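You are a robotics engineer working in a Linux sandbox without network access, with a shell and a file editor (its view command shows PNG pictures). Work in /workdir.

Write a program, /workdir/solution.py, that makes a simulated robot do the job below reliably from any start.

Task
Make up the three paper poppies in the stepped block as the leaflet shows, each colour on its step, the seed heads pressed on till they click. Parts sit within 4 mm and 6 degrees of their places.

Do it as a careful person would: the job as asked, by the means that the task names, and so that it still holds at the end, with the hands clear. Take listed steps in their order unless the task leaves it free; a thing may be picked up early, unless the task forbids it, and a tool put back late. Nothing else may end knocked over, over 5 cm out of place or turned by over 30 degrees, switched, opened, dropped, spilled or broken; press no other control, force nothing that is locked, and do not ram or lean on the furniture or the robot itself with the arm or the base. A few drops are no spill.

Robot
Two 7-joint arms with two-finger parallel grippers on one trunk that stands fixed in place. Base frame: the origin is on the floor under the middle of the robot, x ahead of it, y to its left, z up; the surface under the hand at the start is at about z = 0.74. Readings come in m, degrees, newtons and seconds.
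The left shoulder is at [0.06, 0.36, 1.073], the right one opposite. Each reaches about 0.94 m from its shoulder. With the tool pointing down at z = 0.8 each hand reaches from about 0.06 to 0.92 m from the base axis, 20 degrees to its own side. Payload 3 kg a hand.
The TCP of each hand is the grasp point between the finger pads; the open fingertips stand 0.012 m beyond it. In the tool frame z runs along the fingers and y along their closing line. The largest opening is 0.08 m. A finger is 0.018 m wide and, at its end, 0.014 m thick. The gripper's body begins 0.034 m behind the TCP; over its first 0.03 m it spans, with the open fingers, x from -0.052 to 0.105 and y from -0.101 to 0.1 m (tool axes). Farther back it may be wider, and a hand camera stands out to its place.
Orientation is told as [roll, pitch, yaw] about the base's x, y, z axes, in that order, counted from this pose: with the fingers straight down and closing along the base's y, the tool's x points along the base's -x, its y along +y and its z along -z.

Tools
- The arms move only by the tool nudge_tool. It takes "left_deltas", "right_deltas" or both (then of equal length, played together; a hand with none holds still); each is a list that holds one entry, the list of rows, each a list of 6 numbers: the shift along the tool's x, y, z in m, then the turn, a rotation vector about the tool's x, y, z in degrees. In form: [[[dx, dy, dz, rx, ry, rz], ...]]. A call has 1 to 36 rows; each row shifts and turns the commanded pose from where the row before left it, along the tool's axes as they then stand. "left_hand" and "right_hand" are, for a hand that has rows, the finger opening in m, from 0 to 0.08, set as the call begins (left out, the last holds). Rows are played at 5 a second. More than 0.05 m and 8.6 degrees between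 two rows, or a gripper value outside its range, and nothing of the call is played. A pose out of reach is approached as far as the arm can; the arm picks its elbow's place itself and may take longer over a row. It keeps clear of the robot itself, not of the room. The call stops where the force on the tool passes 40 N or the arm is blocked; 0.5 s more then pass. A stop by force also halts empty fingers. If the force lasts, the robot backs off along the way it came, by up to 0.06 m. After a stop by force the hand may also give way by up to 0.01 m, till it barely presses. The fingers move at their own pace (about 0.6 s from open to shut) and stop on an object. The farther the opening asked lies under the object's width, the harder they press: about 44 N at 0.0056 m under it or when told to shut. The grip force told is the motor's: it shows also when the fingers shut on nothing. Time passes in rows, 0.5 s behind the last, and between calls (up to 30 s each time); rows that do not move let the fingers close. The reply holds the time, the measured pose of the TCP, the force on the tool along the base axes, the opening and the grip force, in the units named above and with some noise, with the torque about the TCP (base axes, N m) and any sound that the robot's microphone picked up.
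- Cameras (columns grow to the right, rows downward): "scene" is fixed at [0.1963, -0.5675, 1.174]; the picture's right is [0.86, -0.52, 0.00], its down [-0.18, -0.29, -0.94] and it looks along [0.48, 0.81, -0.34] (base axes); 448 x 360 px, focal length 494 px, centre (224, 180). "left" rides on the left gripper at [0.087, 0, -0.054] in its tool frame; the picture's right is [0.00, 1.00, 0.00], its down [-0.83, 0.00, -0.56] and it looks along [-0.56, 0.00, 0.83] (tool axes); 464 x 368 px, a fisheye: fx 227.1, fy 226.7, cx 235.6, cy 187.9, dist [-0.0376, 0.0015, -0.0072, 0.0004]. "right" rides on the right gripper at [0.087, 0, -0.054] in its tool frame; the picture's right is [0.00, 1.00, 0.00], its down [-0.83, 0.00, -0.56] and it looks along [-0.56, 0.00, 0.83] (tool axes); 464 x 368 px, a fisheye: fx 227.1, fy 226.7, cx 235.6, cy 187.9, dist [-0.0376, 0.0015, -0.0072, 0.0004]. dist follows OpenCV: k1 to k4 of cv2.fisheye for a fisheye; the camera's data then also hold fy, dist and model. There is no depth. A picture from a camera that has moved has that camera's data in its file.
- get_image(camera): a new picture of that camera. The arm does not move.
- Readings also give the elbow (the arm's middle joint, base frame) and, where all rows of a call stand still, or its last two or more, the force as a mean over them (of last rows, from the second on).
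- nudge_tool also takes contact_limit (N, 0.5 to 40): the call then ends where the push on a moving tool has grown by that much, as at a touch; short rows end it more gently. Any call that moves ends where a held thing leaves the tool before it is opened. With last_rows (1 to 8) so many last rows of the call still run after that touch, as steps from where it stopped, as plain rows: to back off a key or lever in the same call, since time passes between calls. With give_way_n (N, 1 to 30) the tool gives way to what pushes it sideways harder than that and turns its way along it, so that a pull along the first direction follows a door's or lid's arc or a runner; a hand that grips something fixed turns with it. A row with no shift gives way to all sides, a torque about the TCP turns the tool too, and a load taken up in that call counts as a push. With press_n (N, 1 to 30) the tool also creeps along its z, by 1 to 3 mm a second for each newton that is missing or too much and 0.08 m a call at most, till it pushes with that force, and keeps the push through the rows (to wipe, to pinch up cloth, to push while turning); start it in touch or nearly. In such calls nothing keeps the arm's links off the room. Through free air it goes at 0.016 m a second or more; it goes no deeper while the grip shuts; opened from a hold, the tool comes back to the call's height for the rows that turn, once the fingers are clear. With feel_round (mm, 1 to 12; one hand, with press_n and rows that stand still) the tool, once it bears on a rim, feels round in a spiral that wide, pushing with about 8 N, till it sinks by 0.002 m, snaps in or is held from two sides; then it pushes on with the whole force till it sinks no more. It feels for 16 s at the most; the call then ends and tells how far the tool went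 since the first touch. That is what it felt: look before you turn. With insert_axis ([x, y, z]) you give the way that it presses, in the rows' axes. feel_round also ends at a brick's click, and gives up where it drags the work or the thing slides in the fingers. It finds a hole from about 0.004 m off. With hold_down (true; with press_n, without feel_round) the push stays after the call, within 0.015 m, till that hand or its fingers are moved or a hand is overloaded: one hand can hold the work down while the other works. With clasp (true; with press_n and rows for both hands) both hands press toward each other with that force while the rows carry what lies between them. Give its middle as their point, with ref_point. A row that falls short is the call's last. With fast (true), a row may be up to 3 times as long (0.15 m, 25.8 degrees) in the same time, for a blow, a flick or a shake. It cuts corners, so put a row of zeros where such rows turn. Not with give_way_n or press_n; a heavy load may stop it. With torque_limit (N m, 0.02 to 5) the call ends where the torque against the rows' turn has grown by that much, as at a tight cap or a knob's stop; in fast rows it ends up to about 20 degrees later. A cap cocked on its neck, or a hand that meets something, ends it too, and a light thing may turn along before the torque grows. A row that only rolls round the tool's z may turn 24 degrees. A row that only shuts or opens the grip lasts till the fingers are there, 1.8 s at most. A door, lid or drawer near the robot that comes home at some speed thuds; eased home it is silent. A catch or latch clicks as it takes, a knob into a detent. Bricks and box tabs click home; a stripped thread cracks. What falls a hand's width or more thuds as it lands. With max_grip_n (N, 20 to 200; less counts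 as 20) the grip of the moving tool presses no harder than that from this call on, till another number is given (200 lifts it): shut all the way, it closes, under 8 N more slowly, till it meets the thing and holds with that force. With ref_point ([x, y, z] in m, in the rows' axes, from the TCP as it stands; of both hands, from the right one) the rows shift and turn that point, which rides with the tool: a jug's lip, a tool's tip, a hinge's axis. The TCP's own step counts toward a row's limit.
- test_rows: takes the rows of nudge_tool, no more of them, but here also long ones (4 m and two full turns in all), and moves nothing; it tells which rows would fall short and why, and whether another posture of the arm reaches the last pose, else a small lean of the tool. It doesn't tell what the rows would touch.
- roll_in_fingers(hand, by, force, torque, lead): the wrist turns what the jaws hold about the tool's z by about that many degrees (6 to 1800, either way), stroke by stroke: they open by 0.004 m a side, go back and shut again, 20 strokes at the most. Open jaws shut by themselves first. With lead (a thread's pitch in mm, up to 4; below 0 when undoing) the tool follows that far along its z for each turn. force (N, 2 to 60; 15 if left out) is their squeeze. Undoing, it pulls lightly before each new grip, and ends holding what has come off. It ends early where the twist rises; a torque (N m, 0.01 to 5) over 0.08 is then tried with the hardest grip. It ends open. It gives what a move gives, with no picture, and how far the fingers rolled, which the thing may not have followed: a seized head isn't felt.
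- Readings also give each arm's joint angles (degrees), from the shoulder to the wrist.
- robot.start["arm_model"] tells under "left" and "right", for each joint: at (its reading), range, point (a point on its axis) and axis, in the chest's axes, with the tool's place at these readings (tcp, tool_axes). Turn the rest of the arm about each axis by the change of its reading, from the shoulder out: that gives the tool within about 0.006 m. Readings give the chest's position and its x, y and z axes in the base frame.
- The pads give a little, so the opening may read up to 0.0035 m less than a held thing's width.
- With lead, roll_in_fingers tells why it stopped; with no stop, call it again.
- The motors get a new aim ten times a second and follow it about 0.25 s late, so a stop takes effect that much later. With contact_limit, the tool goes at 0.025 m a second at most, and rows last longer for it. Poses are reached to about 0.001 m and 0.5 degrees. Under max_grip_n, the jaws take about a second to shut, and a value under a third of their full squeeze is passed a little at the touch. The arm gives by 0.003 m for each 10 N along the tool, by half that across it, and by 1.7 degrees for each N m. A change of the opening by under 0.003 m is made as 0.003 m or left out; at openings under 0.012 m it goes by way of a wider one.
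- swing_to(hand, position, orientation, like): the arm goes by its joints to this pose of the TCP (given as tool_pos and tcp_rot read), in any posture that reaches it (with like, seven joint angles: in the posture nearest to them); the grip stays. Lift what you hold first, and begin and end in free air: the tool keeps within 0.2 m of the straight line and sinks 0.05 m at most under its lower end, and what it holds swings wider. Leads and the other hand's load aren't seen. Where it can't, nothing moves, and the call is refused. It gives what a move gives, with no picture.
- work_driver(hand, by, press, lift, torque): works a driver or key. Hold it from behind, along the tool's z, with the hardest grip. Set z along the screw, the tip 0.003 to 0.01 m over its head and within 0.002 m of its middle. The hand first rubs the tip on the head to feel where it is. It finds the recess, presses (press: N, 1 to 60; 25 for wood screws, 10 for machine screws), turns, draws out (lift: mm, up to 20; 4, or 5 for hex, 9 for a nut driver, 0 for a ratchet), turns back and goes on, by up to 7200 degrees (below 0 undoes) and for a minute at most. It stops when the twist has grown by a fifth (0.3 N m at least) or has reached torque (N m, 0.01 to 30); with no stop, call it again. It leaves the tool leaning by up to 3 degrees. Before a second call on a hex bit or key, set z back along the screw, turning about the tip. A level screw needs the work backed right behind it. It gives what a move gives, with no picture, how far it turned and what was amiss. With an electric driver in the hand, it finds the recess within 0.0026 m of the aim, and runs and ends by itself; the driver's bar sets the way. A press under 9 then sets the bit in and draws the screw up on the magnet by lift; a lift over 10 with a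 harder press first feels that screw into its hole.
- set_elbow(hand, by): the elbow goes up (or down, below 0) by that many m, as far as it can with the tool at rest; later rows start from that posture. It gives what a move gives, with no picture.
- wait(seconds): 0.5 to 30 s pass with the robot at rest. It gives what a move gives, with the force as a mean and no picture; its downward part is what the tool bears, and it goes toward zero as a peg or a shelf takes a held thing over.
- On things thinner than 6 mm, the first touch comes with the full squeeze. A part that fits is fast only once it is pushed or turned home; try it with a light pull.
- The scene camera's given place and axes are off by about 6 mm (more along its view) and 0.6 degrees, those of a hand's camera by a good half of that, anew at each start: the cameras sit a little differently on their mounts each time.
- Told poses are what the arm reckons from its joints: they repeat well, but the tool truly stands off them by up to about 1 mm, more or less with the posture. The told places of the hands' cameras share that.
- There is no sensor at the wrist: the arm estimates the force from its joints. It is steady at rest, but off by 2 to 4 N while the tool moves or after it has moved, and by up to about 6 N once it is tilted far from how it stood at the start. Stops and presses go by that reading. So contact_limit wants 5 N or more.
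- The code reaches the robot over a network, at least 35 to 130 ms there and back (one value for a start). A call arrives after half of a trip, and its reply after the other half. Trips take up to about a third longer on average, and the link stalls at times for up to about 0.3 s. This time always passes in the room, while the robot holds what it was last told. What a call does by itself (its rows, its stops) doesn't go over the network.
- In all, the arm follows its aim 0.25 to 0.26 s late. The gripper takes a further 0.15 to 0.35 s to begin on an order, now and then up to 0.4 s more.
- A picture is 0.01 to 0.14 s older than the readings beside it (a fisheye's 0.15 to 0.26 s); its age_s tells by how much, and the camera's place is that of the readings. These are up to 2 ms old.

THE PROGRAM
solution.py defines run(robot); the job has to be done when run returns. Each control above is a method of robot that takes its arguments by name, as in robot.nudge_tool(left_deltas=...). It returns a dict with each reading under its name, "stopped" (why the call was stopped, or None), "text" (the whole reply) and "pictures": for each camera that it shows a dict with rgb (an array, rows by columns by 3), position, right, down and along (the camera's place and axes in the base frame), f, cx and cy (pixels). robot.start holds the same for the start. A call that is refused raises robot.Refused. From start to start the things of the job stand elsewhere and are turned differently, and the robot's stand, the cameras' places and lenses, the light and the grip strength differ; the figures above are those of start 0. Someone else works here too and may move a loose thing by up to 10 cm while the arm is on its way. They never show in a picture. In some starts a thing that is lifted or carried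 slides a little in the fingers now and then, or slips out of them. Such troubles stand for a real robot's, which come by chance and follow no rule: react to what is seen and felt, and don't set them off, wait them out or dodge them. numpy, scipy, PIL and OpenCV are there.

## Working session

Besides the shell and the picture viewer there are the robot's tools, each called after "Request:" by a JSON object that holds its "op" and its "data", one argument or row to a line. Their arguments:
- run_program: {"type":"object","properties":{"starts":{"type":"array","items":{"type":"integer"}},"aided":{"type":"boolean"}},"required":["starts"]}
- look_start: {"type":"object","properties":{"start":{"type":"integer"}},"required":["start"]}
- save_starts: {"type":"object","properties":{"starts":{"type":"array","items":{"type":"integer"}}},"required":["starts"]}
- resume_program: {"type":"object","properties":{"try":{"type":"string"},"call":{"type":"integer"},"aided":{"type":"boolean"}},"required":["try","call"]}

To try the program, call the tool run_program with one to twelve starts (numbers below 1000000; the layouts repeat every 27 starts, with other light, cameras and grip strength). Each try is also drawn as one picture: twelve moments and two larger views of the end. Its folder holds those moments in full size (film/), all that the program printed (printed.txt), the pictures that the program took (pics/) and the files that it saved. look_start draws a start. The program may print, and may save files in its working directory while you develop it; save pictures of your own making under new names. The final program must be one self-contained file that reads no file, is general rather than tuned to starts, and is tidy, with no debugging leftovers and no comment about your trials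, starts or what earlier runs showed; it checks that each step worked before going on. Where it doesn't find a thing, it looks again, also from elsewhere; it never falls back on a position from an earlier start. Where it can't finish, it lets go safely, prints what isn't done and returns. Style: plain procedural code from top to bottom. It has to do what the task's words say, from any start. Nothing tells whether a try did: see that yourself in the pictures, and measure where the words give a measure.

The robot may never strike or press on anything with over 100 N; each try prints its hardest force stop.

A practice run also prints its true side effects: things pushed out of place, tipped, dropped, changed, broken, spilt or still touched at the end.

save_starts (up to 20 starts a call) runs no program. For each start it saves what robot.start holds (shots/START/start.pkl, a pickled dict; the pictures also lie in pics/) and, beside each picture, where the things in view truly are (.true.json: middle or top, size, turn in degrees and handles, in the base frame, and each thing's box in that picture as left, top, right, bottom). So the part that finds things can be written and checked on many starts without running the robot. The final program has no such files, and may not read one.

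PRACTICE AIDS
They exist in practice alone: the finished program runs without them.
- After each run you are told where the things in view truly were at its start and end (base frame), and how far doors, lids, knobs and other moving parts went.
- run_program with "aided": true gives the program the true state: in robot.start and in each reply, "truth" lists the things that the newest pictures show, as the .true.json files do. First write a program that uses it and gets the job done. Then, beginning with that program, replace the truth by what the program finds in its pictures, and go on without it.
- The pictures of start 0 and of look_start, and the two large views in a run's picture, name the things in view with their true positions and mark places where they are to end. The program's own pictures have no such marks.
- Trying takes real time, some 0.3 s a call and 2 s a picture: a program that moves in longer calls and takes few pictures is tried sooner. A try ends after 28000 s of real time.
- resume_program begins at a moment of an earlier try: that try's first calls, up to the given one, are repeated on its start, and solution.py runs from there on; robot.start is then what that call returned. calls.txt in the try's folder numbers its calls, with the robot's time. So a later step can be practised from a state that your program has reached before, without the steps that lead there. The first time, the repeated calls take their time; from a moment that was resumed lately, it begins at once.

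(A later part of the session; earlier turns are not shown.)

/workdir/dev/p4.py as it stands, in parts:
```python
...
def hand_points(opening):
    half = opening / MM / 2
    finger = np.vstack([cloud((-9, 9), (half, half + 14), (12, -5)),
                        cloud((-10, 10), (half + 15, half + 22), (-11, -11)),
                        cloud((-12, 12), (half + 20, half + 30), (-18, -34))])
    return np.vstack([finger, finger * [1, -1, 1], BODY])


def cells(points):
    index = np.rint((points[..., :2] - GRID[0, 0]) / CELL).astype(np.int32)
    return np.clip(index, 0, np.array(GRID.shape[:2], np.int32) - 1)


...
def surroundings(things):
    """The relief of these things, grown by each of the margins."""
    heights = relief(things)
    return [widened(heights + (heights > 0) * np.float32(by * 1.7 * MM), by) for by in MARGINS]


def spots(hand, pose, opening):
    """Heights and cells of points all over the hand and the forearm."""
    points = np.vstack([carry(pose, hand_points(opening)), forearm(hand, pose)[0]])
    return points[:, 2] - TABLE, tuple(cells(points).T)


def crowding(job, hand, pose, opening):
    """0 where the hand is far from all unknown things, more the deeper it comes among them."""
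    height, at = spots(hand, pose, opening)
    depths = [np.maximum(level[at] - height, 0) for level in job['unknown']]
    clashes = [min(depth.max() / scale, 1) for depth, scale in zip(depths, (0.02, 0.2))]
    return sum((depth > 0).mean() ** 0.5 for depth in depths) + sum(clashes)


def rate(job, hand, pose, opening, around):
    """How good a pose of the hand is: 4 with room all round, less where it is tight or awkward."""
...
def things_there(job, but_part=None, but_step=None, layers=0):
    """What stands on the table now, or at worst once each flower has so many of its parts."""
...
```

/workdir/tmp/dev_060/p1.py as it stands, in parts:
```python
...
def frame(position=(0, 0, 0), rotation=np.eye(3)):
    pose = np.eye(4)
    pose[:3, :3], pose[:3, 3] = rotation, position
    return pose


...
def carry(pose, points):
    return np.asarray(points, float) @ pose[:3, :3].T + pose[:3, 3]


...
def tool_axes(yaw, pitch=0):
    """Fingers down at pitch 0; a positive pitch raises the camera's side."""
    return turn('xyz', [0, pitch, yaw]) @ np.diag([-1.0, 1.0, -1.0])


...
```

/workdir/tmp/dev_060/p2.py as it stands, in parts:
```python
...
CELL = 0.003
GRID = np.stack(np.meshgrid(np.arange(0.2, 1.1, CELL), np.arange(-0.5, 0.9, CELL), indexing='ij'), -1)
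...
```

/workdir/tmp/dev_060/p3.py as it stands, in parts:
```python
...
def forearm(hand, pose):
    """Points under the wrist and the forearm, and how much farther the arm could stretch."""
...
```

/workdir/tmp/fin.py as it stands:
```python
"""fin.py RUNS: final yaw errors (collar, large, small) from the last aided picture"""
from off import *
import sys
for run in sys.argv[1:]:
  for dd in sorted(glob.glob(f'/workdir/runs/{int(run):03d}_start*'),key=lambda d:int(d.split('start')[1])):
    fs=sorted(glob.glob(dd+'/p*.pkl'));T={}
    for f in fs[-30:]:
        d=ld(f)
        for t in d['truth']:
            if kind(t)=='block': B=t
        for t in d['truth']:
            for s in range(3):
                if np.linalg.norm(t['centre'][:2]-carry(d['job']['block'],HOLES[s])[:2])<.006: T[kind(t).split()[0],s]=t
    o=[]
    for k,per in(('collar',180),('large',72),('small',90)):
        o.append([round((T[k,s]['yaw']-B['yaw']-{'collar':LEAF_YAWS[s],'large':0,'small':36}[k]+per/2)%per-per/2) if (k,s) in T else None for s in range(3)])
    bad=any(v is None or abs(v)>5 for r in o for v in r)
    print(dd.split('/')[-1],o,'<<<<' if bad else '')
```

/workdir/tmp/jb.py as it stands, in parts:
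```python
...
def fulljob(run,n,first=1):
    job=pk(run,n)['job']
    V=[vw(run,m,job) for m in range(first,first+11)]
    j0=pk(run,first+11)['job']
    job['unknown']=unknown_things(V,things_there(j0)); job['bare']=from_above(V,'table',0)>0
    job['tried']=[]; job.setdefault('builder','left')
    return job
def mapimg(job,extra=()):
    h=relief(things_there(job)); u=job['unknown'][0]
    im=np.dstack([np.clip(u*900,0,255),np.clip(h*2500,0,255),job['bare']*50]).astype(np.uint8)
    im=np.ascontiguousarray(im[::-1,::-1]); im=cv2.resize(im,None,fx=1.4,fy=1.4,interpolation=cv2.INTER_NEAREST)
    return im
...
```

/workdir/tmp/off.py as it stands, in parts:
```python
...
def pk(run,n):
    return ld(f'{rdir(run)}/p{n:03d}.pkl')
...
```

Request:
{"op": "run_program", "data": {
  "starts": [184,185,186,187],
  "aided": true
}}

```text
start 184: the program ran to its end; ended at 1670 s after 1043 calls; force stops 0; side effects: none; picture: runs/062_start184/film.png
truly, at the start (base frame, m): stepped block middle [0.667, 0.28, 0.767], turned -90.0 degrees; poppy stem middle [0.808, 0.048, 0.814], turned -85.0 degrees; leaf collar middle [0.405, 0.313, 0.751], turned -100.0 degrees; large orange petal cup middle [0.672, 0.023, 0.754], turned -171.0 degrees; small orange petal cup middle [0.532, 0.355, 0.753], turned 159.0 degrees; poppy stem middle [0.812, -0.004, 0.814], turned -85.0 degrees; leaf collar middle [0.378, 0.091, 0.751], turned -86.0 degrees; large yellow petal cup middle [0.446, 0.51, 0.754], turned -113.0 degrees; small yellow petal cup middle [0.527, 0.237, 0.753], turned 130.0 degrees; poppy stem middle [0.816, -0.056, 0.814], turned -85.0 degrees; leaf collar middle [0.526, 0.145, 0.751], turned 34.0 degrees; large pink petal cup middle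 [0.77, 0.392, 0.754], turned -15.0 degrees; small pink petal cup middle [0.791, 0.295, 0.753], turned -173.0 degrees; seed head middle [0.666, -0.091, 0.749], turned 138.0 degrees; seed head middle [0.573, -0.078, 0.749], turned -66.0 degrees; seed head middle [0.806, -0.132, 0.749], turned 116.0 degrees
truly, at the end (base frame, m): stepped block middle [0.667, 0.28, 0.767], turned -90.0 degrees; poppy stem middle [0.668, 0.186, 0.814], turned -83.0 degrees; leaf collar middle [0.667, 0.281, 0.819], turned 38.0 degrees; large orange petal cup middle [0.667, 0.374, 0.896], turned 124.0 degrees; small orange petal cup middle [0.667, 0.374, 0.903], turned 128.0 degrees; poppy stem middle [0.667, 0.281, 0.826], turned -84.0 degrees; leaf collar middle [0.667, 0.374, 0.831], turned 129.0 degrees; large yellow petal cup middle [0.667, 0.281, 0.884], turned 124.0 degrees; small yellow petal cup middle [0.667, 0.28, 0.891], turned 35.0 degrees; poppy stem middle [0.667, 0.374, 0.838], turned -82.0 degrees; leaf collar middle [0.668, 0.187, 0.807], turned 112.0 degrees; large pink petal cup middle [0.668, 0.187, 0.872], turned -18.0 degrees; small pink petal cup middle [0.668, 0.187, 0.879], turned 125.0 degrees; seed head middle [0.668, 0.186, 0.89], turned -48.0 degrees; seed head middle [0.667, 0.374, 0.914], turned -78.0 degrees; seed head middle [0.667, 0.281, 0.902], turned -55.0 degrees
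FAIL small pitch 34 off 3 leaf 84 the small pink is not where it was
small yellow: no hand can get at the small yellow
The three poppies are made up.
cpu 92 pics 203 calls 715

start 185: the program crashed; ended at 265 s after 140 calls; force stops 0; side effects: none; picture: runs/062_start185/film.png
truly, at the start (base frame, m): stepped block middle [0.684, 0.292, 0.767], turned -89.0 degrees; poppy stem middle [0.8, 0.093, 0.814], turned -90.0 degrees; leaf collar middle [0.405, 0.357, 0.751], turned 178.0 degrees; large orange petal cup middle [0.688, 0.015, 0.754], turned 131.0 degrees; small orange petal cup middle [0.778, 0.406, 0.753], turned -67.0 degrees; poppy stem middle [0.8, 0.041, 0.814], turned -90.0 degrees; leaf collar middle [0.535, 0.025, 0.751], turned -100.0 degrees; large yellow petal cup middle [0.383, 0.509, 0.754], turned 134.0 degrees; small yellow petal cup middle [0.792, 0.264, 0.753], turned -81.0 degrees; poppy stem middle [0.8, -0.011, 0.814], turned -90.0 degrees; leaf collar middle [0.564, 0.477, 0.751], turned 22.0 degrees; large pink petal cup middle [0.693, 0.535, 0.754], turned -146.0 degrees; small pink petal cup middle [0.6, 0.198, 0.753], turned 92.0 degrees; seed head middle [0.565, 0.375, 0.749], turned 54.0 degrees; seed head middle [0.456, 0.239, 0.749], turned -136.0 degrees; seed head middle [0.482, 0.327, 0.749], turned -170.0 degrees
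truly, at the end (base frame, m): stepped block middle [0.684, 0.292, 0.767], turned -89.0 degrees; poppy stem middle [0.8, 0.093, 0.814], turned -90.0 degrees; leaf collar middle [0.367, 0.172, 0.751], turned 171.0 degrees; large orange petal cup middle [0.688, 0.015, 0.754], turned 131.0 degrees; small orange petal cup middle [0.778, 0.406, 0.753], turned -67.0 degrees; poppy stem middle [0.8, 0.041, 0.814], turned -90.0 degrees; leaf collar middle [0.369, -0.188, 0.751], turned 166.0 degrees; large yellow petal cup middle [0.383, 0.509, 0.754], turned 134.0 degrees; small yellow petal cup middle [0.369, 0.028, 0.753], turned -36.0 degrees; poppy stem middle [0.8, -0.011, 0.814], turned -90.0 degrees; leaf collar middle [0.564, 0.477, 0.751], turned 22.0 degrees; large pink petal cup middle [0.466, 0.629, 0.754], turned -55.0 degrees; small pink petal cup middle [0.369, -0.307, 0.753], turned 2.0 degrees; seed head middle [0.565, 0.375, 0.749], turned 54.0 degrees; seed head middle [0.456, 0.239, 0.749], turned -136.0 degrees; seed head middle [0.482, 0.327, 0.749], turned -170.0 degrees
Traceback (most recent call last):
  File "solution.py", line 1478, in g
    r = f(*a, **k)
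  File "solution.py", line 1423, in run
    if not build(job, kind, step):
           ~~~~~^^^^^^^^^^^^^^^^^
  File "solution.py", line 1393, in build
    add_part(job, kind, step, attempt < 3)
    ~~~~~~~~^^^^^^^^^^^^^^^^^^^^^^^^^^^^^^
  File "solution.py", line 1369, in add_part
    make_room(job, kind)
    ~~~~~~~~~^^^^^^^^^^^
  File "solution.py", line 1453, in make_room
    set_down(job)
    ~~~~~~~~^^^^^
  File "solution.py", line 1477, in g
    if before: before(*a, **k)
               ~~~~~~^^^^^^^^^
  File "solution.py", line 1527, in <lambda>
    wrap('set_down', lambda job: log('DOWN', job['held']['kind']))
                                             ~~~~~~~~~~~^^^^^^^^
TypeError: 'NoneType' object is not subscriptable

start 186: the program ran to its end; ended at 1467 s after 898 calls; force stops 0; side effects: none; picture: runs/062_start186/film.png
truly, at the start (base frame, m): stepped block middle [0.64, 0.212, 0.767], turned -80.0 degrees; poppy stem middle [0.796, 0.027, 0.814], turned -97.0 degrees; leaf collar middle [0.397, 0.281, 0.751], turned 115.0 degrees; large orange petal cup middle [0.503, -0.095, 0.754], turned 107.0 degrees; small orange petal cup middle [0.782, 0.357, 0.753], turned 129.0 degrees; poppy stem middle [0.789, -0.024, 0.814], turned -97.0 degrees; leaf collar middle [0.528, 0.187, 0.751], turned -63.0 degrees; large yellow petal cup middle [0.626, 0.463, 0.754], turned -67.0 degrees; small yellow petal cup middle [0.79, 0.146, 0.753], turned -49.0 degrees; poppy stem middle [0.783, -0.076, 0.814], turned -97.0 degrees; leaf collar middle [0.448, 0.41, 0.751], turned 148.0 degrees; large pink petal cup middle [0.768, 0.474, 0.754], turned 149.0 degrees; small pink petal cup middle [0.787, 0.243, 0.753], turned -10.0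 degrees; seed head middle [0.515, 0.274, 0.749], turned -105.0 degrees; seed head middle [0.69, -0.109, 0.749], turned 6.0 degrees; seed head middle [0.666, 0.018, 0.749], turned 131.0 degrees
truly, at the end (base frame, m): stepped block middle [0.64, 0.212, 0.767], turned -80.0 degrees; poppy stem middle [0.656, 0.12, 0.814], turned -85.0 degrees; leaf collar middle [0.64, 0.212, 0.819], turned 50.0 degrees; large orange petal cup middle [0.624, 0.305, 0.896], turned 133.0 degrees; small orange petal cup middle [0.624, 0.305, 0.903], turned 136.0 degrees; poppy stem middle [0.64, 0.212, 0.826], turned -87.0 degrees; leaf collar middle [0.657, 0.12, 0.807], turned 123.0 degrees; large yellow petal cup middle [0.64, 0.212, 0.884], turned 134.0 degrees; small yellow petal cup middle [0.64, 0.213, 0.891], turned -134.0 degrees; poppy stem middle [0.624, 0.305, 0.838], turned -69.0 degrees; leaf collar middle [0.624, 0.305, 0.831], turned 138.0 degrees; large pink petal cup middle [0.657, 0.12, 0.872], turned 62.0 degrees; small pink petal cup middle [0.656, 0.12, 0.879], turned -44.0 degrees; seed head middle [0.64, 0.212, 0.902], turned -60.0 degrees; seed head middle [0.656, 0.12, 0.89], turned -56.0 degrees; seed head middle [0.624, 0.305, 0.914], turned -53.0 degrees
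FAIL small pitch 45 off 8 leaf 44 the fingers missed the small yellow
FAIL collar pitch 22 off 0 leaf 150 the left hand did not get there: stopped in row 9 (left hand): the arm was blocked; the commanded pose is now the measured one
FAIL collar pitch 22 off 0 leaf 110 the right hand did not get there: stopped in row 9 (right hand): the held thing left the tool; the commanded pose is now the measured one
The three poppies are made up.
cpu 95 pics 184 calls 626

start 187: the program ran to its end; ended at 1586 s after 1020 calls; force stops 2, the hardest at 40 N; side effects: none; picture: runs/062_start187/film.png
truly, at the start (base frame, m): stepped block middle [0.665, 0.263, 0.767], turned -93.0 degrees; poppy stem middle [0.76, 0.058, 0.814], turned -94.0 degrees; leaf collar middle [0.459, 0.425, 0.751], turned 81.0 degrees; large orange petal cup middle [0.659, -0.036, 0.754], turned 83.0 degrees; small orange petal cup middle [0.797, 0.444, 0.753], turned 114.0 degrees; poppy stem middle [0.756, 0.006, 0.814], turned -94.0 degrees; leaf collar middle [0.508, 0.311, 0.751], turned -179.0 degrees; large yellow petal cup middle [0.56, 0.386, 0.754], turned 175.0 degrees; small yellow petal cup middle [0.764, 0.146, 0.753], turned -134.0 degrees; poppy stem middle [0.752, -0.046, 0.814], turned -94.0 degrees; leaf collar middle [0.494, 0.155, 0.751], turned -118.0 degrees; large pink petal cup middle [0.616, 0.516, 0.754], turned -91.0 degrees; small pink petal cup middle [0.777, 0.283, 0.753], turned -118.0 degrees; seed head middle [0.512, -0.09, 0.749], turned 76.0 degrees; seed head middle [0.824, 0.007, 0.749], turned -132.0 degrees; seed head middle [0.617, 0.077, 0.749], turned -136.0 degrees
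truly, at the end (base frame, m): stepped block middle [0.665, 0.263, 0.767], turned -93.0 degrees; poppy stem middle [0.66, 0.17, 0.814], turned -77.0 degrees; leaf collar middle [0.66, 0.169, 0.807], turned -70.0 degrees; large orange petal cup middle [0.67, 0.357, 0.896], turned 121.0 degrees; small orange petal cup middle [0.67, 0.357, 0.903], turned 33.0 degrees; poppy stem middle [0.665, 0.263, 0.826], turned -65.0 degrees; leaf collar middle [0.664, 0.263, 0.819], turned -146.0 degrees; large yellow petal cup middle [0.664, 0.263, 0.884], turned -167.0 degrees; small yellow petal cup middle [0.665, 0.263, 0.891], turned -57.0 degrees; poppy stem middle [0.67, 0.357, 0.838], turned -77.0 degrees; leaf collar middle [0.669, 0.356, 0.831], turned 127.0 degrees; large pink petal cup middle [0.66, 0.17, 0.872], turned -96.0 degrees; small pink petal cup middle [0.66, 0.17, 0.879], turned -148.0 degrees; seed head middle [0.66, 0.17, 0.89], turned -62.0 degrees; seed head middle [0.67, 0.357, 0.914], turned -59.0 degrees; seed head middle [0.665, 0.263, 0.902], turned -57.0 degrees
FAIL small pitch 34 off 3 leaf 60 the small orange is not where it was
The three poppies are made up.
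cpu 75 pics 189 calls 753
```

```bash
cd /workdir; grep -h "EXP ok" runs/062_start*/log.txt | sort | cut -c8- | column -c 200; cd tmp; python3 fin.py 62 2>&1 | tail -5; for s in 184 186 187; do echo == $s; grep "seated.*\(large\|small\)" ../runs/062_start$s/log.txt | sed 's/est-true.*tilt [^ ]*//' | cut -c15- | paste -sd'|' | cut -c1-1500; done
```

```text
Traceback (most recent call last):
  File "/workdir/tmp/fin.py", line 13, in <module>
    if np.linalg.norm(t['centre'][:2]-carry(d['job']['block'],HOLES[s])[:2])<.006: T[kind(t).split()[0],s]=t
                                            ~~~~~~~~^^^^^^^^^
KeyError: 'block'
== 184
 large pink  yaw -98/-26.0 miss 8.5| large yellow  yaw -99/118.0 miss 8.8| large orange  yaw -101/116.0 miss 11.3| small pink  yaw -52/127.0 miss -2.2| large pink  yaw -99/-26.0 miss 8.8| small pink  yaw -54/125.0 miss 0.4| large pink  yaw -91/-19.0 miss 1.4| small yellow  yaw -52/37.0 miss -1.4| large yellow  yaw -98/118.0 miss 8.6| small yellow  yaw -54/35.0 miss 0.5| large yellow  yaw -92/124.0 miss 2.5| small orange  yaw -54/129.0 miss -0.2| large orange  yaw -102/116.0 miss 11.8| small orange  yaw -53/128.0 miss -0.7| large orange  yaw -93/124.0 miss 3.3
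== 186
 large pink  yaw -89/56.0 miss 8.9| large yellow  yaw -89/128.0 miss 8.3| large orange  yaw -92/126.0 miss 11.2| small pink  yaw -47/-46.0 miss 2.7| large pink  yaw -89/56.0 miss 8.7| small pink  yaw -44/-44.0 miss 0.1| large pink  yaw -82/62.0 miss 2.1| small yellow  yaw -51/-140.0 miss 6.3| large yellow  yaw -89/128.0 miss 8.3| small yellow  yaw -44/-134.0 miss -0.2| large yellow  yaw -83/134.0 miss 2.8| small orange  yaw -61/119.0 miss 16.5| large orange  yaw -92/125.0 miss 11.5| small orange  yaw -44/136.0 miss -0.4| large orange  yaw -84/133.0 miss 3.6
== 187
 large pink  yaw -104/-104.0 miss 11.5| large yellow  yaw -101/-172.0 miss 7.8| large orange  yaw -105/113.0 miss 12.3| small pink  yaw -59/-149.0 miss 1.6| large pink  yaw -105/-104.0 miss 11.6| small pink  yaw -59/-148.0 miss 2.3| large pink  yaw -96/-96.0 miss 3.3| small yellow  yaw -52/-52.0 miss -5.2| large yellow  yaw -101/-172.0 miss 7.8| small yellow  yaw -55/-57.0 miss -1.6| large yellow  yaw -95/-167.0 miss 2.4| small orange  yaw -58/33.0 miss 0.6| large orange  yaw -105/113.0 miss 11.6| small orange  yaw -57/33.0 miss -0.2| large orange  yaw -96/121.0 miss 2.8bash: column: command not found
```

```bash
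cd /workdir && for s in 186; do grep -n -B9 -A1 "TROUBLE" runs/062_start$s/log.txt | cut -c1-230; done; echo; grep -n -B7 -A1 "passed its limit" runs/062_start187/log.txt | cut -c1-200; grep -n -B7 "TROUBLE no hand" runs/062_start184/log.txt | cut -c1-220
```

```text
58-    t=99 l n=10 feel_to [782.6 145.7 764.2] [-0.4, 45.0, 179.7] F [-0.8, -2.3, 2.5] op 0.0039  
59-  feel short [-0.1 -1.2 -0.1]
60-  pic 16 left
61-  close small yellow v2 m0.44 moved [-4.2 -1.3  0. ] est-true [-0.7  0.5 -1.5] tilt 0.0/10 yaw 130/-52.0
62-    t=100 l n=2 move [779.  144.9 764.3] [0.0, 45.5, 179.9] F [0.3, -1.4, 3.0] op 0.0042  
63-    t=101 l n=2 move [777.7 145.7 764.3] [0.2, 44.9, -179.9] F [0.9, -2.4, 1.2] op 0.0042  
64-    t=102 l n=2 move [777.8 145.7 764.3] [0.2, 44.9, -179.9] F [0.7, -2.5, 1.0] op 0.0042  
65-    t=109 l n=7 set_fingers [779.  145.1 766.2] [0.3, 45.1, -179.8] F [0.1, -1.6, 7.3] op 0.0122  
66-    t=111 l n=7 set_fingers [777.7 145.2 764.1] [0.3, 45.1, -179.8] F [-0.2, -1.4, 5.3] op 0.0044  
67:TROUBLE the fingers missed the small yellow match 0.4358974358974359
68-    t=112 l n=5 move [777.9 145.1 803.5] [0.3, 45.1, -179.8] F [0.3, -1.5, 0.5] op 0.0044  
--
199-  pic 41 left
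200-  close collar v2 m0.90 moved [ 0.2 -0.   0.3] est-true [-0.  -0.6  0.6] tilt 0.0/0 yaw -67/-67.0
201-    t=338 l n=2 move [560.9 602.7 769.5] [0.0, 21.9, 82.5] F [-1.1, 0.4, 1.1] op 0.025  ['stops so far: 1']
202-    t=339 l n=2 move [559.8 603.5 769.7] [0.0, 21.9, 83.0] F [-1.5, 0.7, 0.9] op 0.025  ['stops so far: 1']
203-    t=341 l n=7 set_fingers [559.8 603.5 769.7] [0.0, 21.9, 83.0] F [-1.5, 0.8, 0.8] op 0.0164  ['stops so far: 1']
204-    t=343 l n=6 move [560.1 603.5 810. ] [0.0, 21.9, 83.0] F [0.0, -1.4, 0.4] op 0.0164  ['stops so far: 1']
205-DOWN collar
206-    t=347 l n=18 move [ 560.2  605.  1030.5] [-0.1, 21.8, -6.8] F [0.4, 0.3, -1.0] op 0.0164  ['stops so far: 1']
207-    t=350 l n=9 move [549.4 606.4 822.3] [0.6, 21.9, -6.7] F [0.0, 0.7, -1.3] op 0.0164 stopped in row 9 (left hand): the arm was blocked; the commanded pose is now the measured one ['the left wrist leant on something, up to 2
208:TROUBLE the left hand did not get there: stopped in row 9 (left hand): the arm was blocked; the commanded pose is now the measured one match 0.8963414634146342
209-    t=354 l n=15 recover [ 549.7  605.5 1030.3] [0.6, 22.0, -6.6] F [0.0, 1.6, -0.3] op 0.0164  ['stops so far: 2']
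--
251-  feel short [-0.4  1.2  0.4]
252-  pic 47 right
253-  close collar v2 m0.87 moved [-0.2  0.3  0.1] est-true [ 0.1 -0.5  0.4] tilt 0.0/1 yaw -64/117.0
254-    t=419 r n=2 move [367.8 148.1 769.2] [0.1, 22.1, -172.9] F [-0.6, 1.4, 3.6] op 0.025  ['stops so far: 2']
255-    t=421 r n=7 set_fingers [367.8 148.  769.1] [0.1, 22.1, -173.0] F [-0.5, 0.9, 2.4] op 0.0161  ['stops so far: 2']
256-    t=423 r n=6 move [367.8 147.5 808.8] [0.1, 22.1, -173.0] F [0.8, 1.8, -0.4] op 0.0161  ['stops so far: 2']
257-DOWN collar
258-    t=426 r n=12 move [ 368.   147.2 1030.2] [0.0, 21.9, 141.8] F [-1.4, 1.5, 1.4] op 0.0161  ['stops so far: 2']
259-    t=429 r n=9 move [368.  149.1 798.2] [-0.2, 22.0, 141.7] F [-0.4, 1.2, 2.1] op 0.0086 stopped in row 9 (right hand): the held thing left the tool; the commanded pose is now the measured one ['stops so far: 2']
260:TROUBLE the right hand did not get there: stopped in row 9 (right hand): the held thing left the tool; the commanded pose is now the measured one match 0.8686868686868687
261-    t=430 l n=2 recover [ 400.3  649.6 1050.2] [0.2, 0.1, 0.1] F [-0.4, -0.4, 1.0] op 0.025  ['stops so far: 2']

64-    t=107 l n=7 set_fingers [761.8 146.3 768.9] [0.0, 34.1, 150.0] F [0.5, 0.7, -1.4] op 0.0168  
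65-    t=109 l n=5 move [761.8 146.6 808.9] [0.0, 34.0, 150.0] F [1.8, 0.2, -2.9] op 0.0168  
66-DOWN small yellow
67-    t=118 l n=23 move [ 369.   313.7 1030.6] [-0.1, 33.9, -75.1] F [2.1, -0.3, -0.8] op 0.017  
68-    t=120 l n=9 move [368.9 314.7 798.8] [-0.2, 34.1, -75.2] F [0.8, -0.4, -1.2] op 0.017  
69-    t=123 l n=9 feel_to [368.7 313.6 769. ] [-0.2, 34.1, -75.1] F [1.2, -0.8, 0.5] op 0.017  
70-  feel short [-0.  -0.2 -0.9]
71:    t=124 l n=7 set_fingers [368.6 313.2 768.7] [-0.1, 34.1, -75.2] F [1.0, -1.0, -0.6] op 0.0002 stopped in row 1 (left hand): the force on the tool passed its limit at 40 N (the readings are from
72-    t=125 l n=4 move [369.  313.7 813.3] [-0.1, 34.1, -75.2] F [0.9, -0.6, -0.6] op 0.0041  ['stops so far: 1, the hardest at 40 N']
--
113-    t=195 l n=7 set_fingers [618.7 506.4 767.4] [-0.4, 45.0, -75.4] F [1.9, -2.0, 4.4] op 0.0337  ['stops so far: 1, the hardest at 40 N']
114-    t=197 l n=6 move [618.2 506.6 807. ] [-0.5, 45.0, -75.5] F [0.6, -0.6, -1.1] op 0.0342  ['stops so far: 1, the hardest at 40 N']
115-DOWN large pink
116-    t=204 l n=12 move [ 424.6  551.1 1030.3] [0.0, 45.2, -30.0] F [-0.5, -2.1, -0.2] op 0.0348  ['stops so far: 1, the hardest at 40 N']
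117-    t=206 l n=9 move [424.8 551.8 797.3] [-0.6, 45.0, -30.4] F [1.3, -1.2, -0.2] op 0.035  ['stops so far: 1, the hardest at 40 N']
118-    t=208 l n=9 feel_to [423.5 551.9 768.2] [-0.6, 45.0, -30.4] F [0.1, -2.5, 1.0] op 0.035  ['stops so far: 1, the hardest at 40 N']
119-  feel short [-0.6 -0.1 -0.2]
120:    t=209 l n=7 set_fingers [423.3 551.9 768.6] [-0.5, 45.1, -30.4] F [-0.5, -2.4, -0.2] op 0.0248 stopped in row 1 (left hand): the force on the tool passed its limit at 40 N (the readings are fr
121-    t=211 l n=4 move [423.9 552.2 812.9] [-0.5, 45.1, -30.4] F [0.4, -1.5, 0.6] op 0.0248  ['stops so far: 2, the hardest at 40 N']
875-    t=1176 r n=9 move [ 392.2 -308.2  800.4] [0.1, 0.0, 60.0] F [-0.5, -0.8, -0.8] op 0.0168  
876-    t=1178 r n=9 feel_to [ 392.2 -308.4  771.3] [0.1, 0.0, 60.0] F [-0.9, 0.2, -0.3] op 0.0168  
877-  feel short [ 0.3 -0.2  0.1]
878-    t=1182 r n=7 set_fingers [ 392.2 -308.4  771.4] [0.1, 0.0, 60.0] F [-0.8, 0.3, -0.3] op 0.0068  
879-    t=1183 r n=4 move [ 392.  -308.1  815.9] [0.1, 0.0, 59.9] F [-0.4, 0.2, -0.9] op 0.0068  
880-  pic 148 right
881-  close small yellow v1 m0.89 moved [ 1.  -0.9 -0.1] est-true [-0.  -0.9  0.5] tilt 0.0/0 yaw 51/-40.0
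882:TROUBLE no hand can get at the small yellow match 0.5986394557823129
```

```bash
cd /workdir && grep -n "blocked\|leant" runs/062_start186/log.txt | cut -c1-420; grep -l "leant" runs/0[4-6]*/log.txt; grep -h "EXP ok" runs/062_start*/log.txt | sort | cut -c8- | paste -sd'|'; sed -n '780,935p' runs/062_start184/log.txt | grep "TAKE\|TROUBLE\|DOWN\|SURVEYED\|close\|PUT" | cut -c1-200; for s in 184 187; do grep -B5 -m1 "TROUBLE" runs/062_start$s/log.txt | cut -c1-170; done
```

```text
160:    t=279 l n=9 move [560.  603.7 798.9] [-0.2, 22.1, 23.2] F [0.2, 0.5, -0.8] op 0.0172  ['the left wrist leant on something, up to 6 N']
161:    t=281 l n=9 feel_to [560.  604.2 773.2] [-0.2, 22.2, 23.3] F [-1.1, 0.7, 0.4] op 0.0172 stopped in row 9 (left hand): the arm was blocked (hand on something outside); the commanded pose is now the m ['the left wrist leant on something, up to 12 N', 'stops so far: 1']
207:    t=350 l n=9 move [549.4 606.4 822.3] [0.6, 21.9, -6.7] F [0.0, 0.7, -1.3] op 0.0164 stopped in row 9 (left hand): the arm was blocked; the commanded pose is now the measured one ['the left wrist leant on something, up to 27 N', 'stops so far: 2']
208:TROUBLE the left hand did not get there: stopped in row 9 (left hand): the arm was blocked; the commanded pose is now the measured one match 0.8963414634146342
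runs/057_start157/log.txt
runs/062_start186/log.txt
collar pitch 22 off 0 leaf 135 0.0168|collar pitch 22 off 0 leaf 150 0.0163|collar pitch 22 off 0 leaf 30 0.0161|collar pitch 22 off 0 leaf 30 0.0163|collar pitch 22 off 0 leaf 30 0.0164|collar pitch 22 off 0 leaf 45 0.0168|collar pitch 22 off 0 leaf 90 0.0172|collar pitch 22 off 0 leaf 90 0.0172|collar pitch 30 off 0 leaf 45 0.0172|collar pitch 30 off 0 leaf 90 0.0172|collar pitch 38 off 0 leaf 135 0.0172|collar pitch 38 off 0 leaf 70 0.016|collar pitch 38 off 0 leaf 70 0.0161|collar pitch 38 off 0 leaf 70 0.0162|collar pitch 38 off 0 leaf 70 0.0163|collar pitch 38 off 0 leaf 90 0.0168|collar pitch 45 off 0 leaf 30 0.0164|collar pitch 45 off 0 leaf 70 0.0162|collar pitch 45 off 0 leaf 90 0.0171|large pitch 34 off 3 leaf 42 0.0359|large pitch 34 off 3 leaf 59 0.0376|large pitch 34 off 8 leaf 110 0.0335|large pitch 34 off 8 leaf 19 0.0335|large pitch 34 off 8 leaf 59 0.0344|large pitch 34 off 8 leaf 80 0.0347|large pitch 38 off 8 leaf 176 0.0338|large pitch 45 off 4 leaf 34 0.0354|large pitch 45 off 8 leaf 179 0.0352|large pitch 45 off 8 leaf 89 0.0342|small pitch 34 off 3 leaf 102 0.0168|small pitch 34 off 3 leaf 106 0.0164|small pitch 34 off 3 leaf 33 0.0164|small pitch 34 off 3 leaf 67 0.0167|small pitch 34 off 8 leaf 174 0.0145|small pitch 38 off 3 leaf 55 0.0167|small pitch 38 off 8 leaf 4 0.0148|small pitch 45 off 8 leaf 128 0.0144
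TAKE small yellow at [ 366.1 -309.   740. ] build=True () [(3.9, 'l', -120, 0), (3.9, 'l', -135, 0), (3.9, 'l', -105, 0)]
TAKE small yellow at [ 366.1 -309.   740. ] build=False (array([0., 0., 1.]),) [(4.0, 'r', 60, 0), (4.0, 'r', 45, 0), (4.0, 'r', 75, 0)]
  close small yellow v1 m0.89 moved [-0.3  0.2  0.1] est-true [-1.2 -0.8  0.6] tilt 0.0/0 yaw 43/-48.0
  close small yellow v2 m0.86 moved [-0.1  0.1  0.2] est-true [-1.3 -0.7  0.8] tilt 0.0/0 yaw 44/-48.0
DOWN small yellow
  close small yellow v1 m0.89 moved [-0.4 -0.6 -0.4] est-true [-0.4 -0.6  0.4] tilt 0.0/0 yaw 51/-40.0
TAKE small yellow at [ 391.6 -308.6  739.9] build=True () [(3.9, 'l', -120, 0), (3.9, 'l', -105, 0), (3.9, 'l', -135, 0)]
TAKE small yellow at [ 391.6 -308.6  739.9] build=False (array([0., 0., 1.]),) [(4.0, 'r', 60, 0), (4.0, 'r', 45, 0), (4.0, 'r', 75, 0)]
  close small yellow v1 m0.90 moved [-0.3  0.   0.1] est-true [-0.7 -0.6  0.5] tilt 0.0/0 yaw 51/-40.0
  close small yellow v2 m0.86 moved [-0.   0.1  0.1] est-true [-0.7 -0.6  0.7] tilt 0.0/0 yaw 51/-40.0
DOWN small yellow
  close small yellow v1 m0.90 moved [ 0.7 -1.3 -0. ] est-true [-1.3 -0.3  0.6] tilt 0.0/0 yaw 51/-40.0
TAKE small yellow at [ 392.7 -309.3  740.1] build=True () [(3.9, 'l', -120, 0), (3.9, 'l', -105, 0), (3.9, 'l', -135, 0)]
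TAKE small yellow at [ 392.7 -309.3  740.1] build=False (array([0., 0., 1.]),) [(4.0, 'r', 60, 0), (4.0, 'r', 45, 0), (4.0, 'r', 75, 0)]
  close small yellow v1 m0.89 moved [-0.1  0.5 -0.1] est-true [-1.4  0.2  0.6] tilt 0.0/0 yaw 51/-40.0
  close small yellow v2 m0.84 moved [ 0. -0.  0.] est-true [-1.4  0.1  0.6] tilt 0.0/0 yaw 51/-40.0
DOWN small yellow
  close small yellow v1 m0.89 moved [ 1.  -0.9 -0.1] est-true [-0.  -0.9  0.5] tilt 0.0/0 yaw 51/-40.0
TROUBLE no hand can get at the small yellow match 0.5986394557823129
SURVEYED 5 of 5 [array([ 3.3,  0.8, -8.8]), array([3.2, 0.5, 3.8])]
TAKE small yellow at [ 392.7 -309.1  740. ] build=True () [(3.9, 'l', -120, 0), (3.9, 'l', -105, 0), (3.9, 'l', -135, 0)]
  close small yellow v1 m0.93 moved [ 1.5  3.1 -0.2] est-true [1.2 1.9 0.3] tilt 0.0/0 yaw 140/-40.0
  close small yellow v2 m0.73 moved [ 0.1 -0.5  0. ] est-true [1.2 1.4 0.3] tilt 0.0/0 yaw 139/-40.0
PUT small yellow 1 call 494
EXP ok collar pitch 22 off 0 leaf 30 0.0164
TAKE small pink at [793.1 296.6 739.8] build=False () [(0.8, 'l', -165, 34)]
    t=261 l n=16 move [ 790.4  296.3 1029.6] [0.1, 34.0, -165.1] F [-0.7, -1.4, -3.9] op 0.0044  
    t=264 l n=9 move [790.5 295.7 808.5] [0.1, 34.0, -165.0] F [-0.2, -2.8, -2.7] op 0.0044  
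  pic 27 left
TROUBLE the small pink is not where it was match 0.0
EXP ok collar pitch 30 off 0 leaf 90 0.0172
TAKE small orange at [796.8 443.7 740.2] build=False () [(1.8, 'l', -180, 34)]
    t=247 l n=18 move [ 794.3  442.2 1030.7] [0.2, 34.1, -179.9] F [1.0, 1.1, -1.9] op 0.0044  ['stops so far: 2, the hardest at 40 N']
    t=250 l n=9 move [794.7 443.9 808.9] [-0.4, 34.1, 179.8] F [2.3, 0.8, -0.7] op 0.0044  ['stops so far: 2, the hardest at 40 N']
  pic 27 left
TROUBLE the small orange is not where it was match 0.0
```

View /workdir/runs/062_start186/film.png

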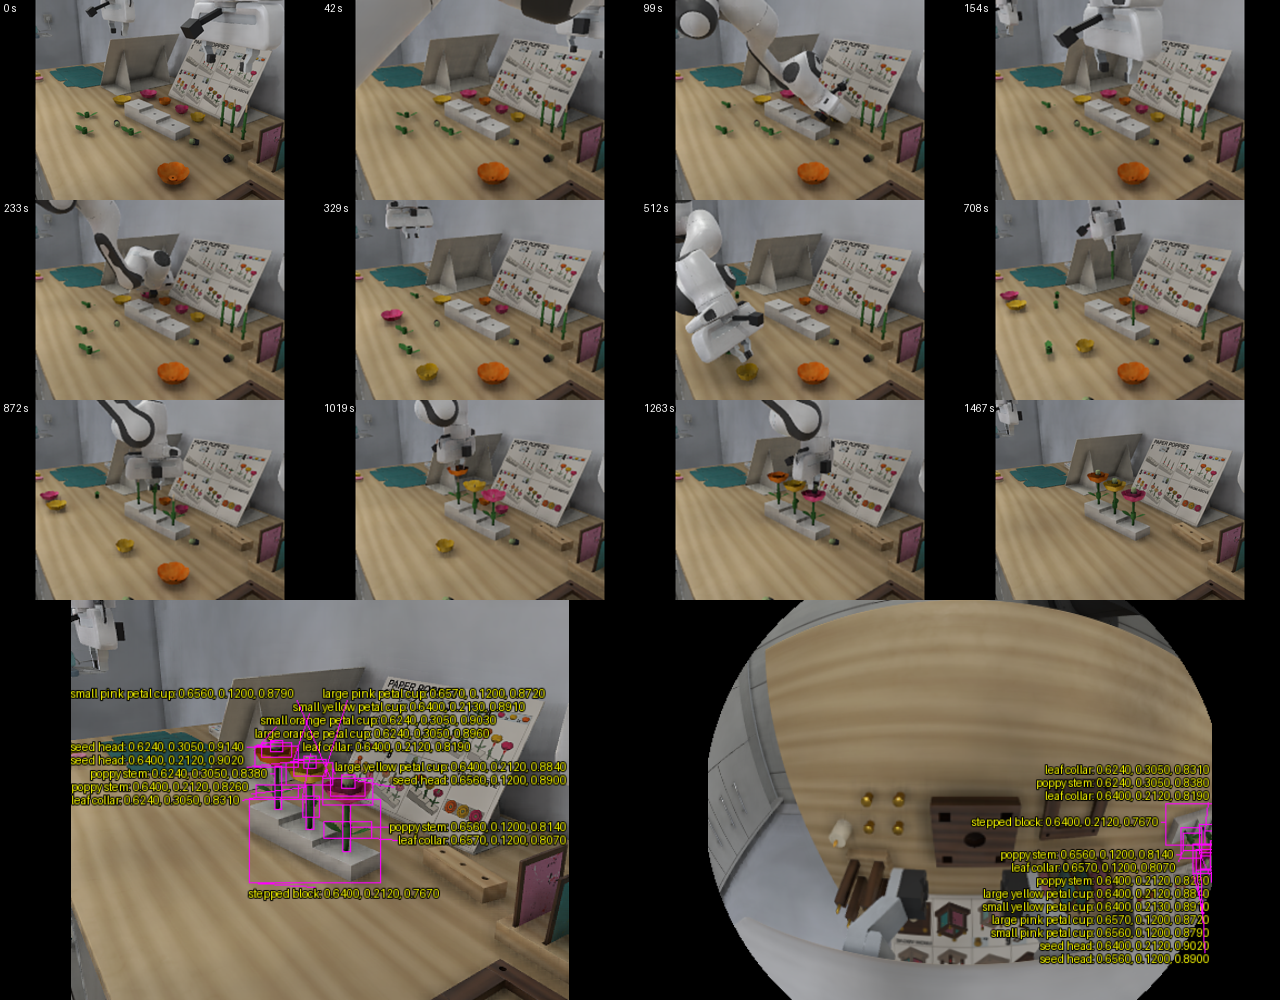

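```bash
cd /workdir/tmp && cat > u186.py <<'E'
from jb import *
job=fulljob((62,186),12)
im=mapimg(job)
def px(x,y): return (int((GRID.shape[1]-1-(y+.5)/CELL)*1.4),int((GRID.shape[0]-1-(x-.2)/CELL)*1.4))
for P in (frame((.56,.604,.773),tool_axes(23.3,22)),frame((.5494,.6064,.822),tool_axes(-6.7,22))):
    print('crowding',crowding(job,'left',P,.025),'rate',rate(job,'left',P,.025,surroundings(things_there(job))))
    h,at=spots('left',P,.025)
    pts=np.vstack([carry(P,hand_points(.025)),forearm('left',P)[0]])
    hi=pts[(pts[:,2]>.9)&(pts[:,0]>.62)]; print(hi[hi[:,0].argsort()[-4:]])
for q in pts[::7]: cv2.circle(im,px(*q[:2]),1,(0,255,255),-1)
for x in np.arange(.58,.80,.02): print('%.2f'%x,' '.join('%3d'%(job['unknown'][0][tuple(cells(np.array([x,y,0])))]*1000) for y in np.arange(.5,.8,.02)))
I=[cv2.resize(pk((62,186),n)['pic']['rgb'][::-1,::-1,::-1],(530,420)) for n in (2,3,4)]
cv2.imwrite('z.png',np.vstack([np.hstack([im,I[0]]),np.hstack([cv2.resize(I[1],(im.shape[1],420)),I[2]])]))
E
python3 u186.py; grep -n "leant" ../runs/057_start157/log.txt | cut -c1-300
```

```text
crowding 0.0 rate 3.4189443545702614
[[0.67 0.66 0.94]
 [0.68 0.62 0.94]
 [0.68 0.65 0.94]
 [0.68 0.63 0.94]]
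crowding 0.0 rate 3.428590184003903
[[0.67 0.57 0.99]
 [0.67 0.61 0.99]
 [0.67 0.58 0.99]
 [0.68 0.6  0.99]]
0.58   0   0   0   0   0   0   0   0   0   0   0   0   0 100  60  60
0.60   0   0   0   0   0   0   0   0   0   0   0   0   0  60  60   0
0.62   0   0   0   0   0   0   0   0   0   0   0   0   0  60   0  60
0.64   0   0   0   0   0   0   0   0   0   0   0   0   0  60 100 100
0.66   0   0   0   0   0   0   0   0   0   0   0   0 100  60 100 100
0.68   0   0   0   0  60  60  60  60  60  60  60 140 100  60   0  60
0.70   0   0   0   0 100 100 100 100 100 140 140 100 140  60   0   0
0.72   0   0   0   0 100 140 140 180 180 180 140 140 100  60   0   0
0.74   0   0   0   0 140 140 180 220 220 180 180 140 100  60  60   0
0.76   0   0   0   0 180 260 220 220 220 180 180 140 100  60  60   0
0.78   0   0   0   0 260 260 220 220 220 180 180 140 100  60  60   0
0.80   0   0   0   0 260 260 220 220 260 180 180 140 100 100  60   0
391:    t=590 r n=10 feel_to [887.7 -98.5 764.2] [-7.9, 26.1, -178.3] F [-0.3, -1.3, 1.1] op 0.044  ['the right wrist leant on something, up to 11 N']
394:    t=591 l n=2 recover [ 400.   648.6 1051.2] [0.1, 0.2, 0.0] F [-1.0, 0.8, 0.2] op 0.0278  ['the right wrist leant on something, up to 8 N']
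395:    t=596 r n=19 recover [ 888.5  -99.  1028.2] [-7.9, 25.9, -178.2] F [0.3, 0.1, 0.4] op 0.044  ['the right wrist leant on something, up to 8 N']
1528:    t=1866 r n=10 feel_to [887.5 -97.9 764.4] [-8.0, 26.3, -177.8] F [0.3, -1.6, 0.9] op 0.044  ['the right wrist leant on something, up to 11 N']
1531:    t=1866 l n=2 recover [ 401.4  651.2 1049.9] [0.0, 0.0, -0.1] F [2.0, -0.9, 1.1] op 0.022  ['the right wrist leant on something, up to 11 N']
1532:    t=1871 r n=19 recover [ 888.2  -97.  1028.7] [-7.9, 26.1, -177.7] F [-0.2, -0.1, 0.2] op 0.044  ['the right wrist leant on something, up to 11 N']Traceback (most recent call last):
  File "/workdir/tmp/u186.py", line 13, in <module>
    cv2.imwrite('z.png',np.vstack([np.hstack([im,I[0]]),np.hstack([cv2.resize(I[1],(im.shape[1],420)),I[2]])]))
                                   ~~~~~~~~~^^^^^^^^^^^
    return _nx.concatenate(arrs, 1, dtype=dtype, casting=casting)
           ~~~~~~~~~~~~~~~^^^^^^^^^^^^^^^^^^^^^^^^^^^^^^^^^^^^^^^
ValueError: all the input array dimensions except for the concatenation axis must match exactly, but along dimension 0, the array at index 0 has size 421 and the array at index 1 has size 420
```

View /workdir/tmp/z.png

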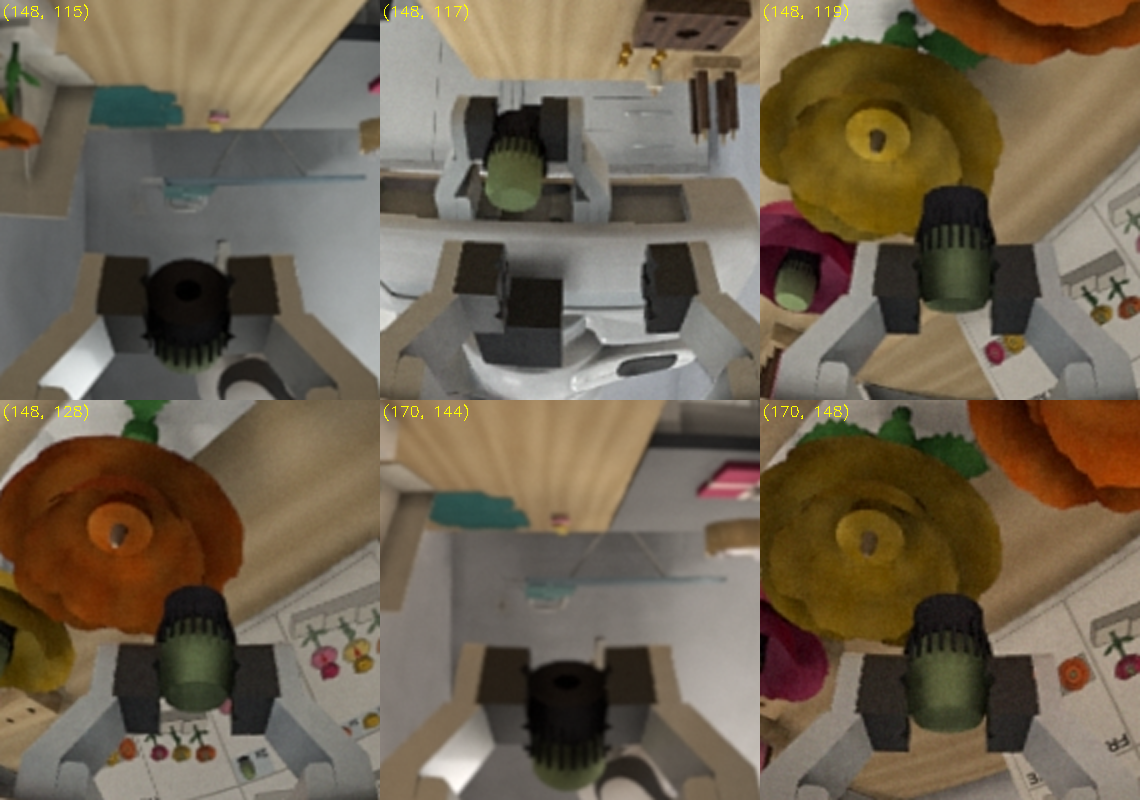

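```bash
cd /workdir/tmp && sed -i 's/^I=\[/im=im[:420]\nI=[/' u186.py && python3 u186.py >/dev/null && echo written
```

```text
written
```

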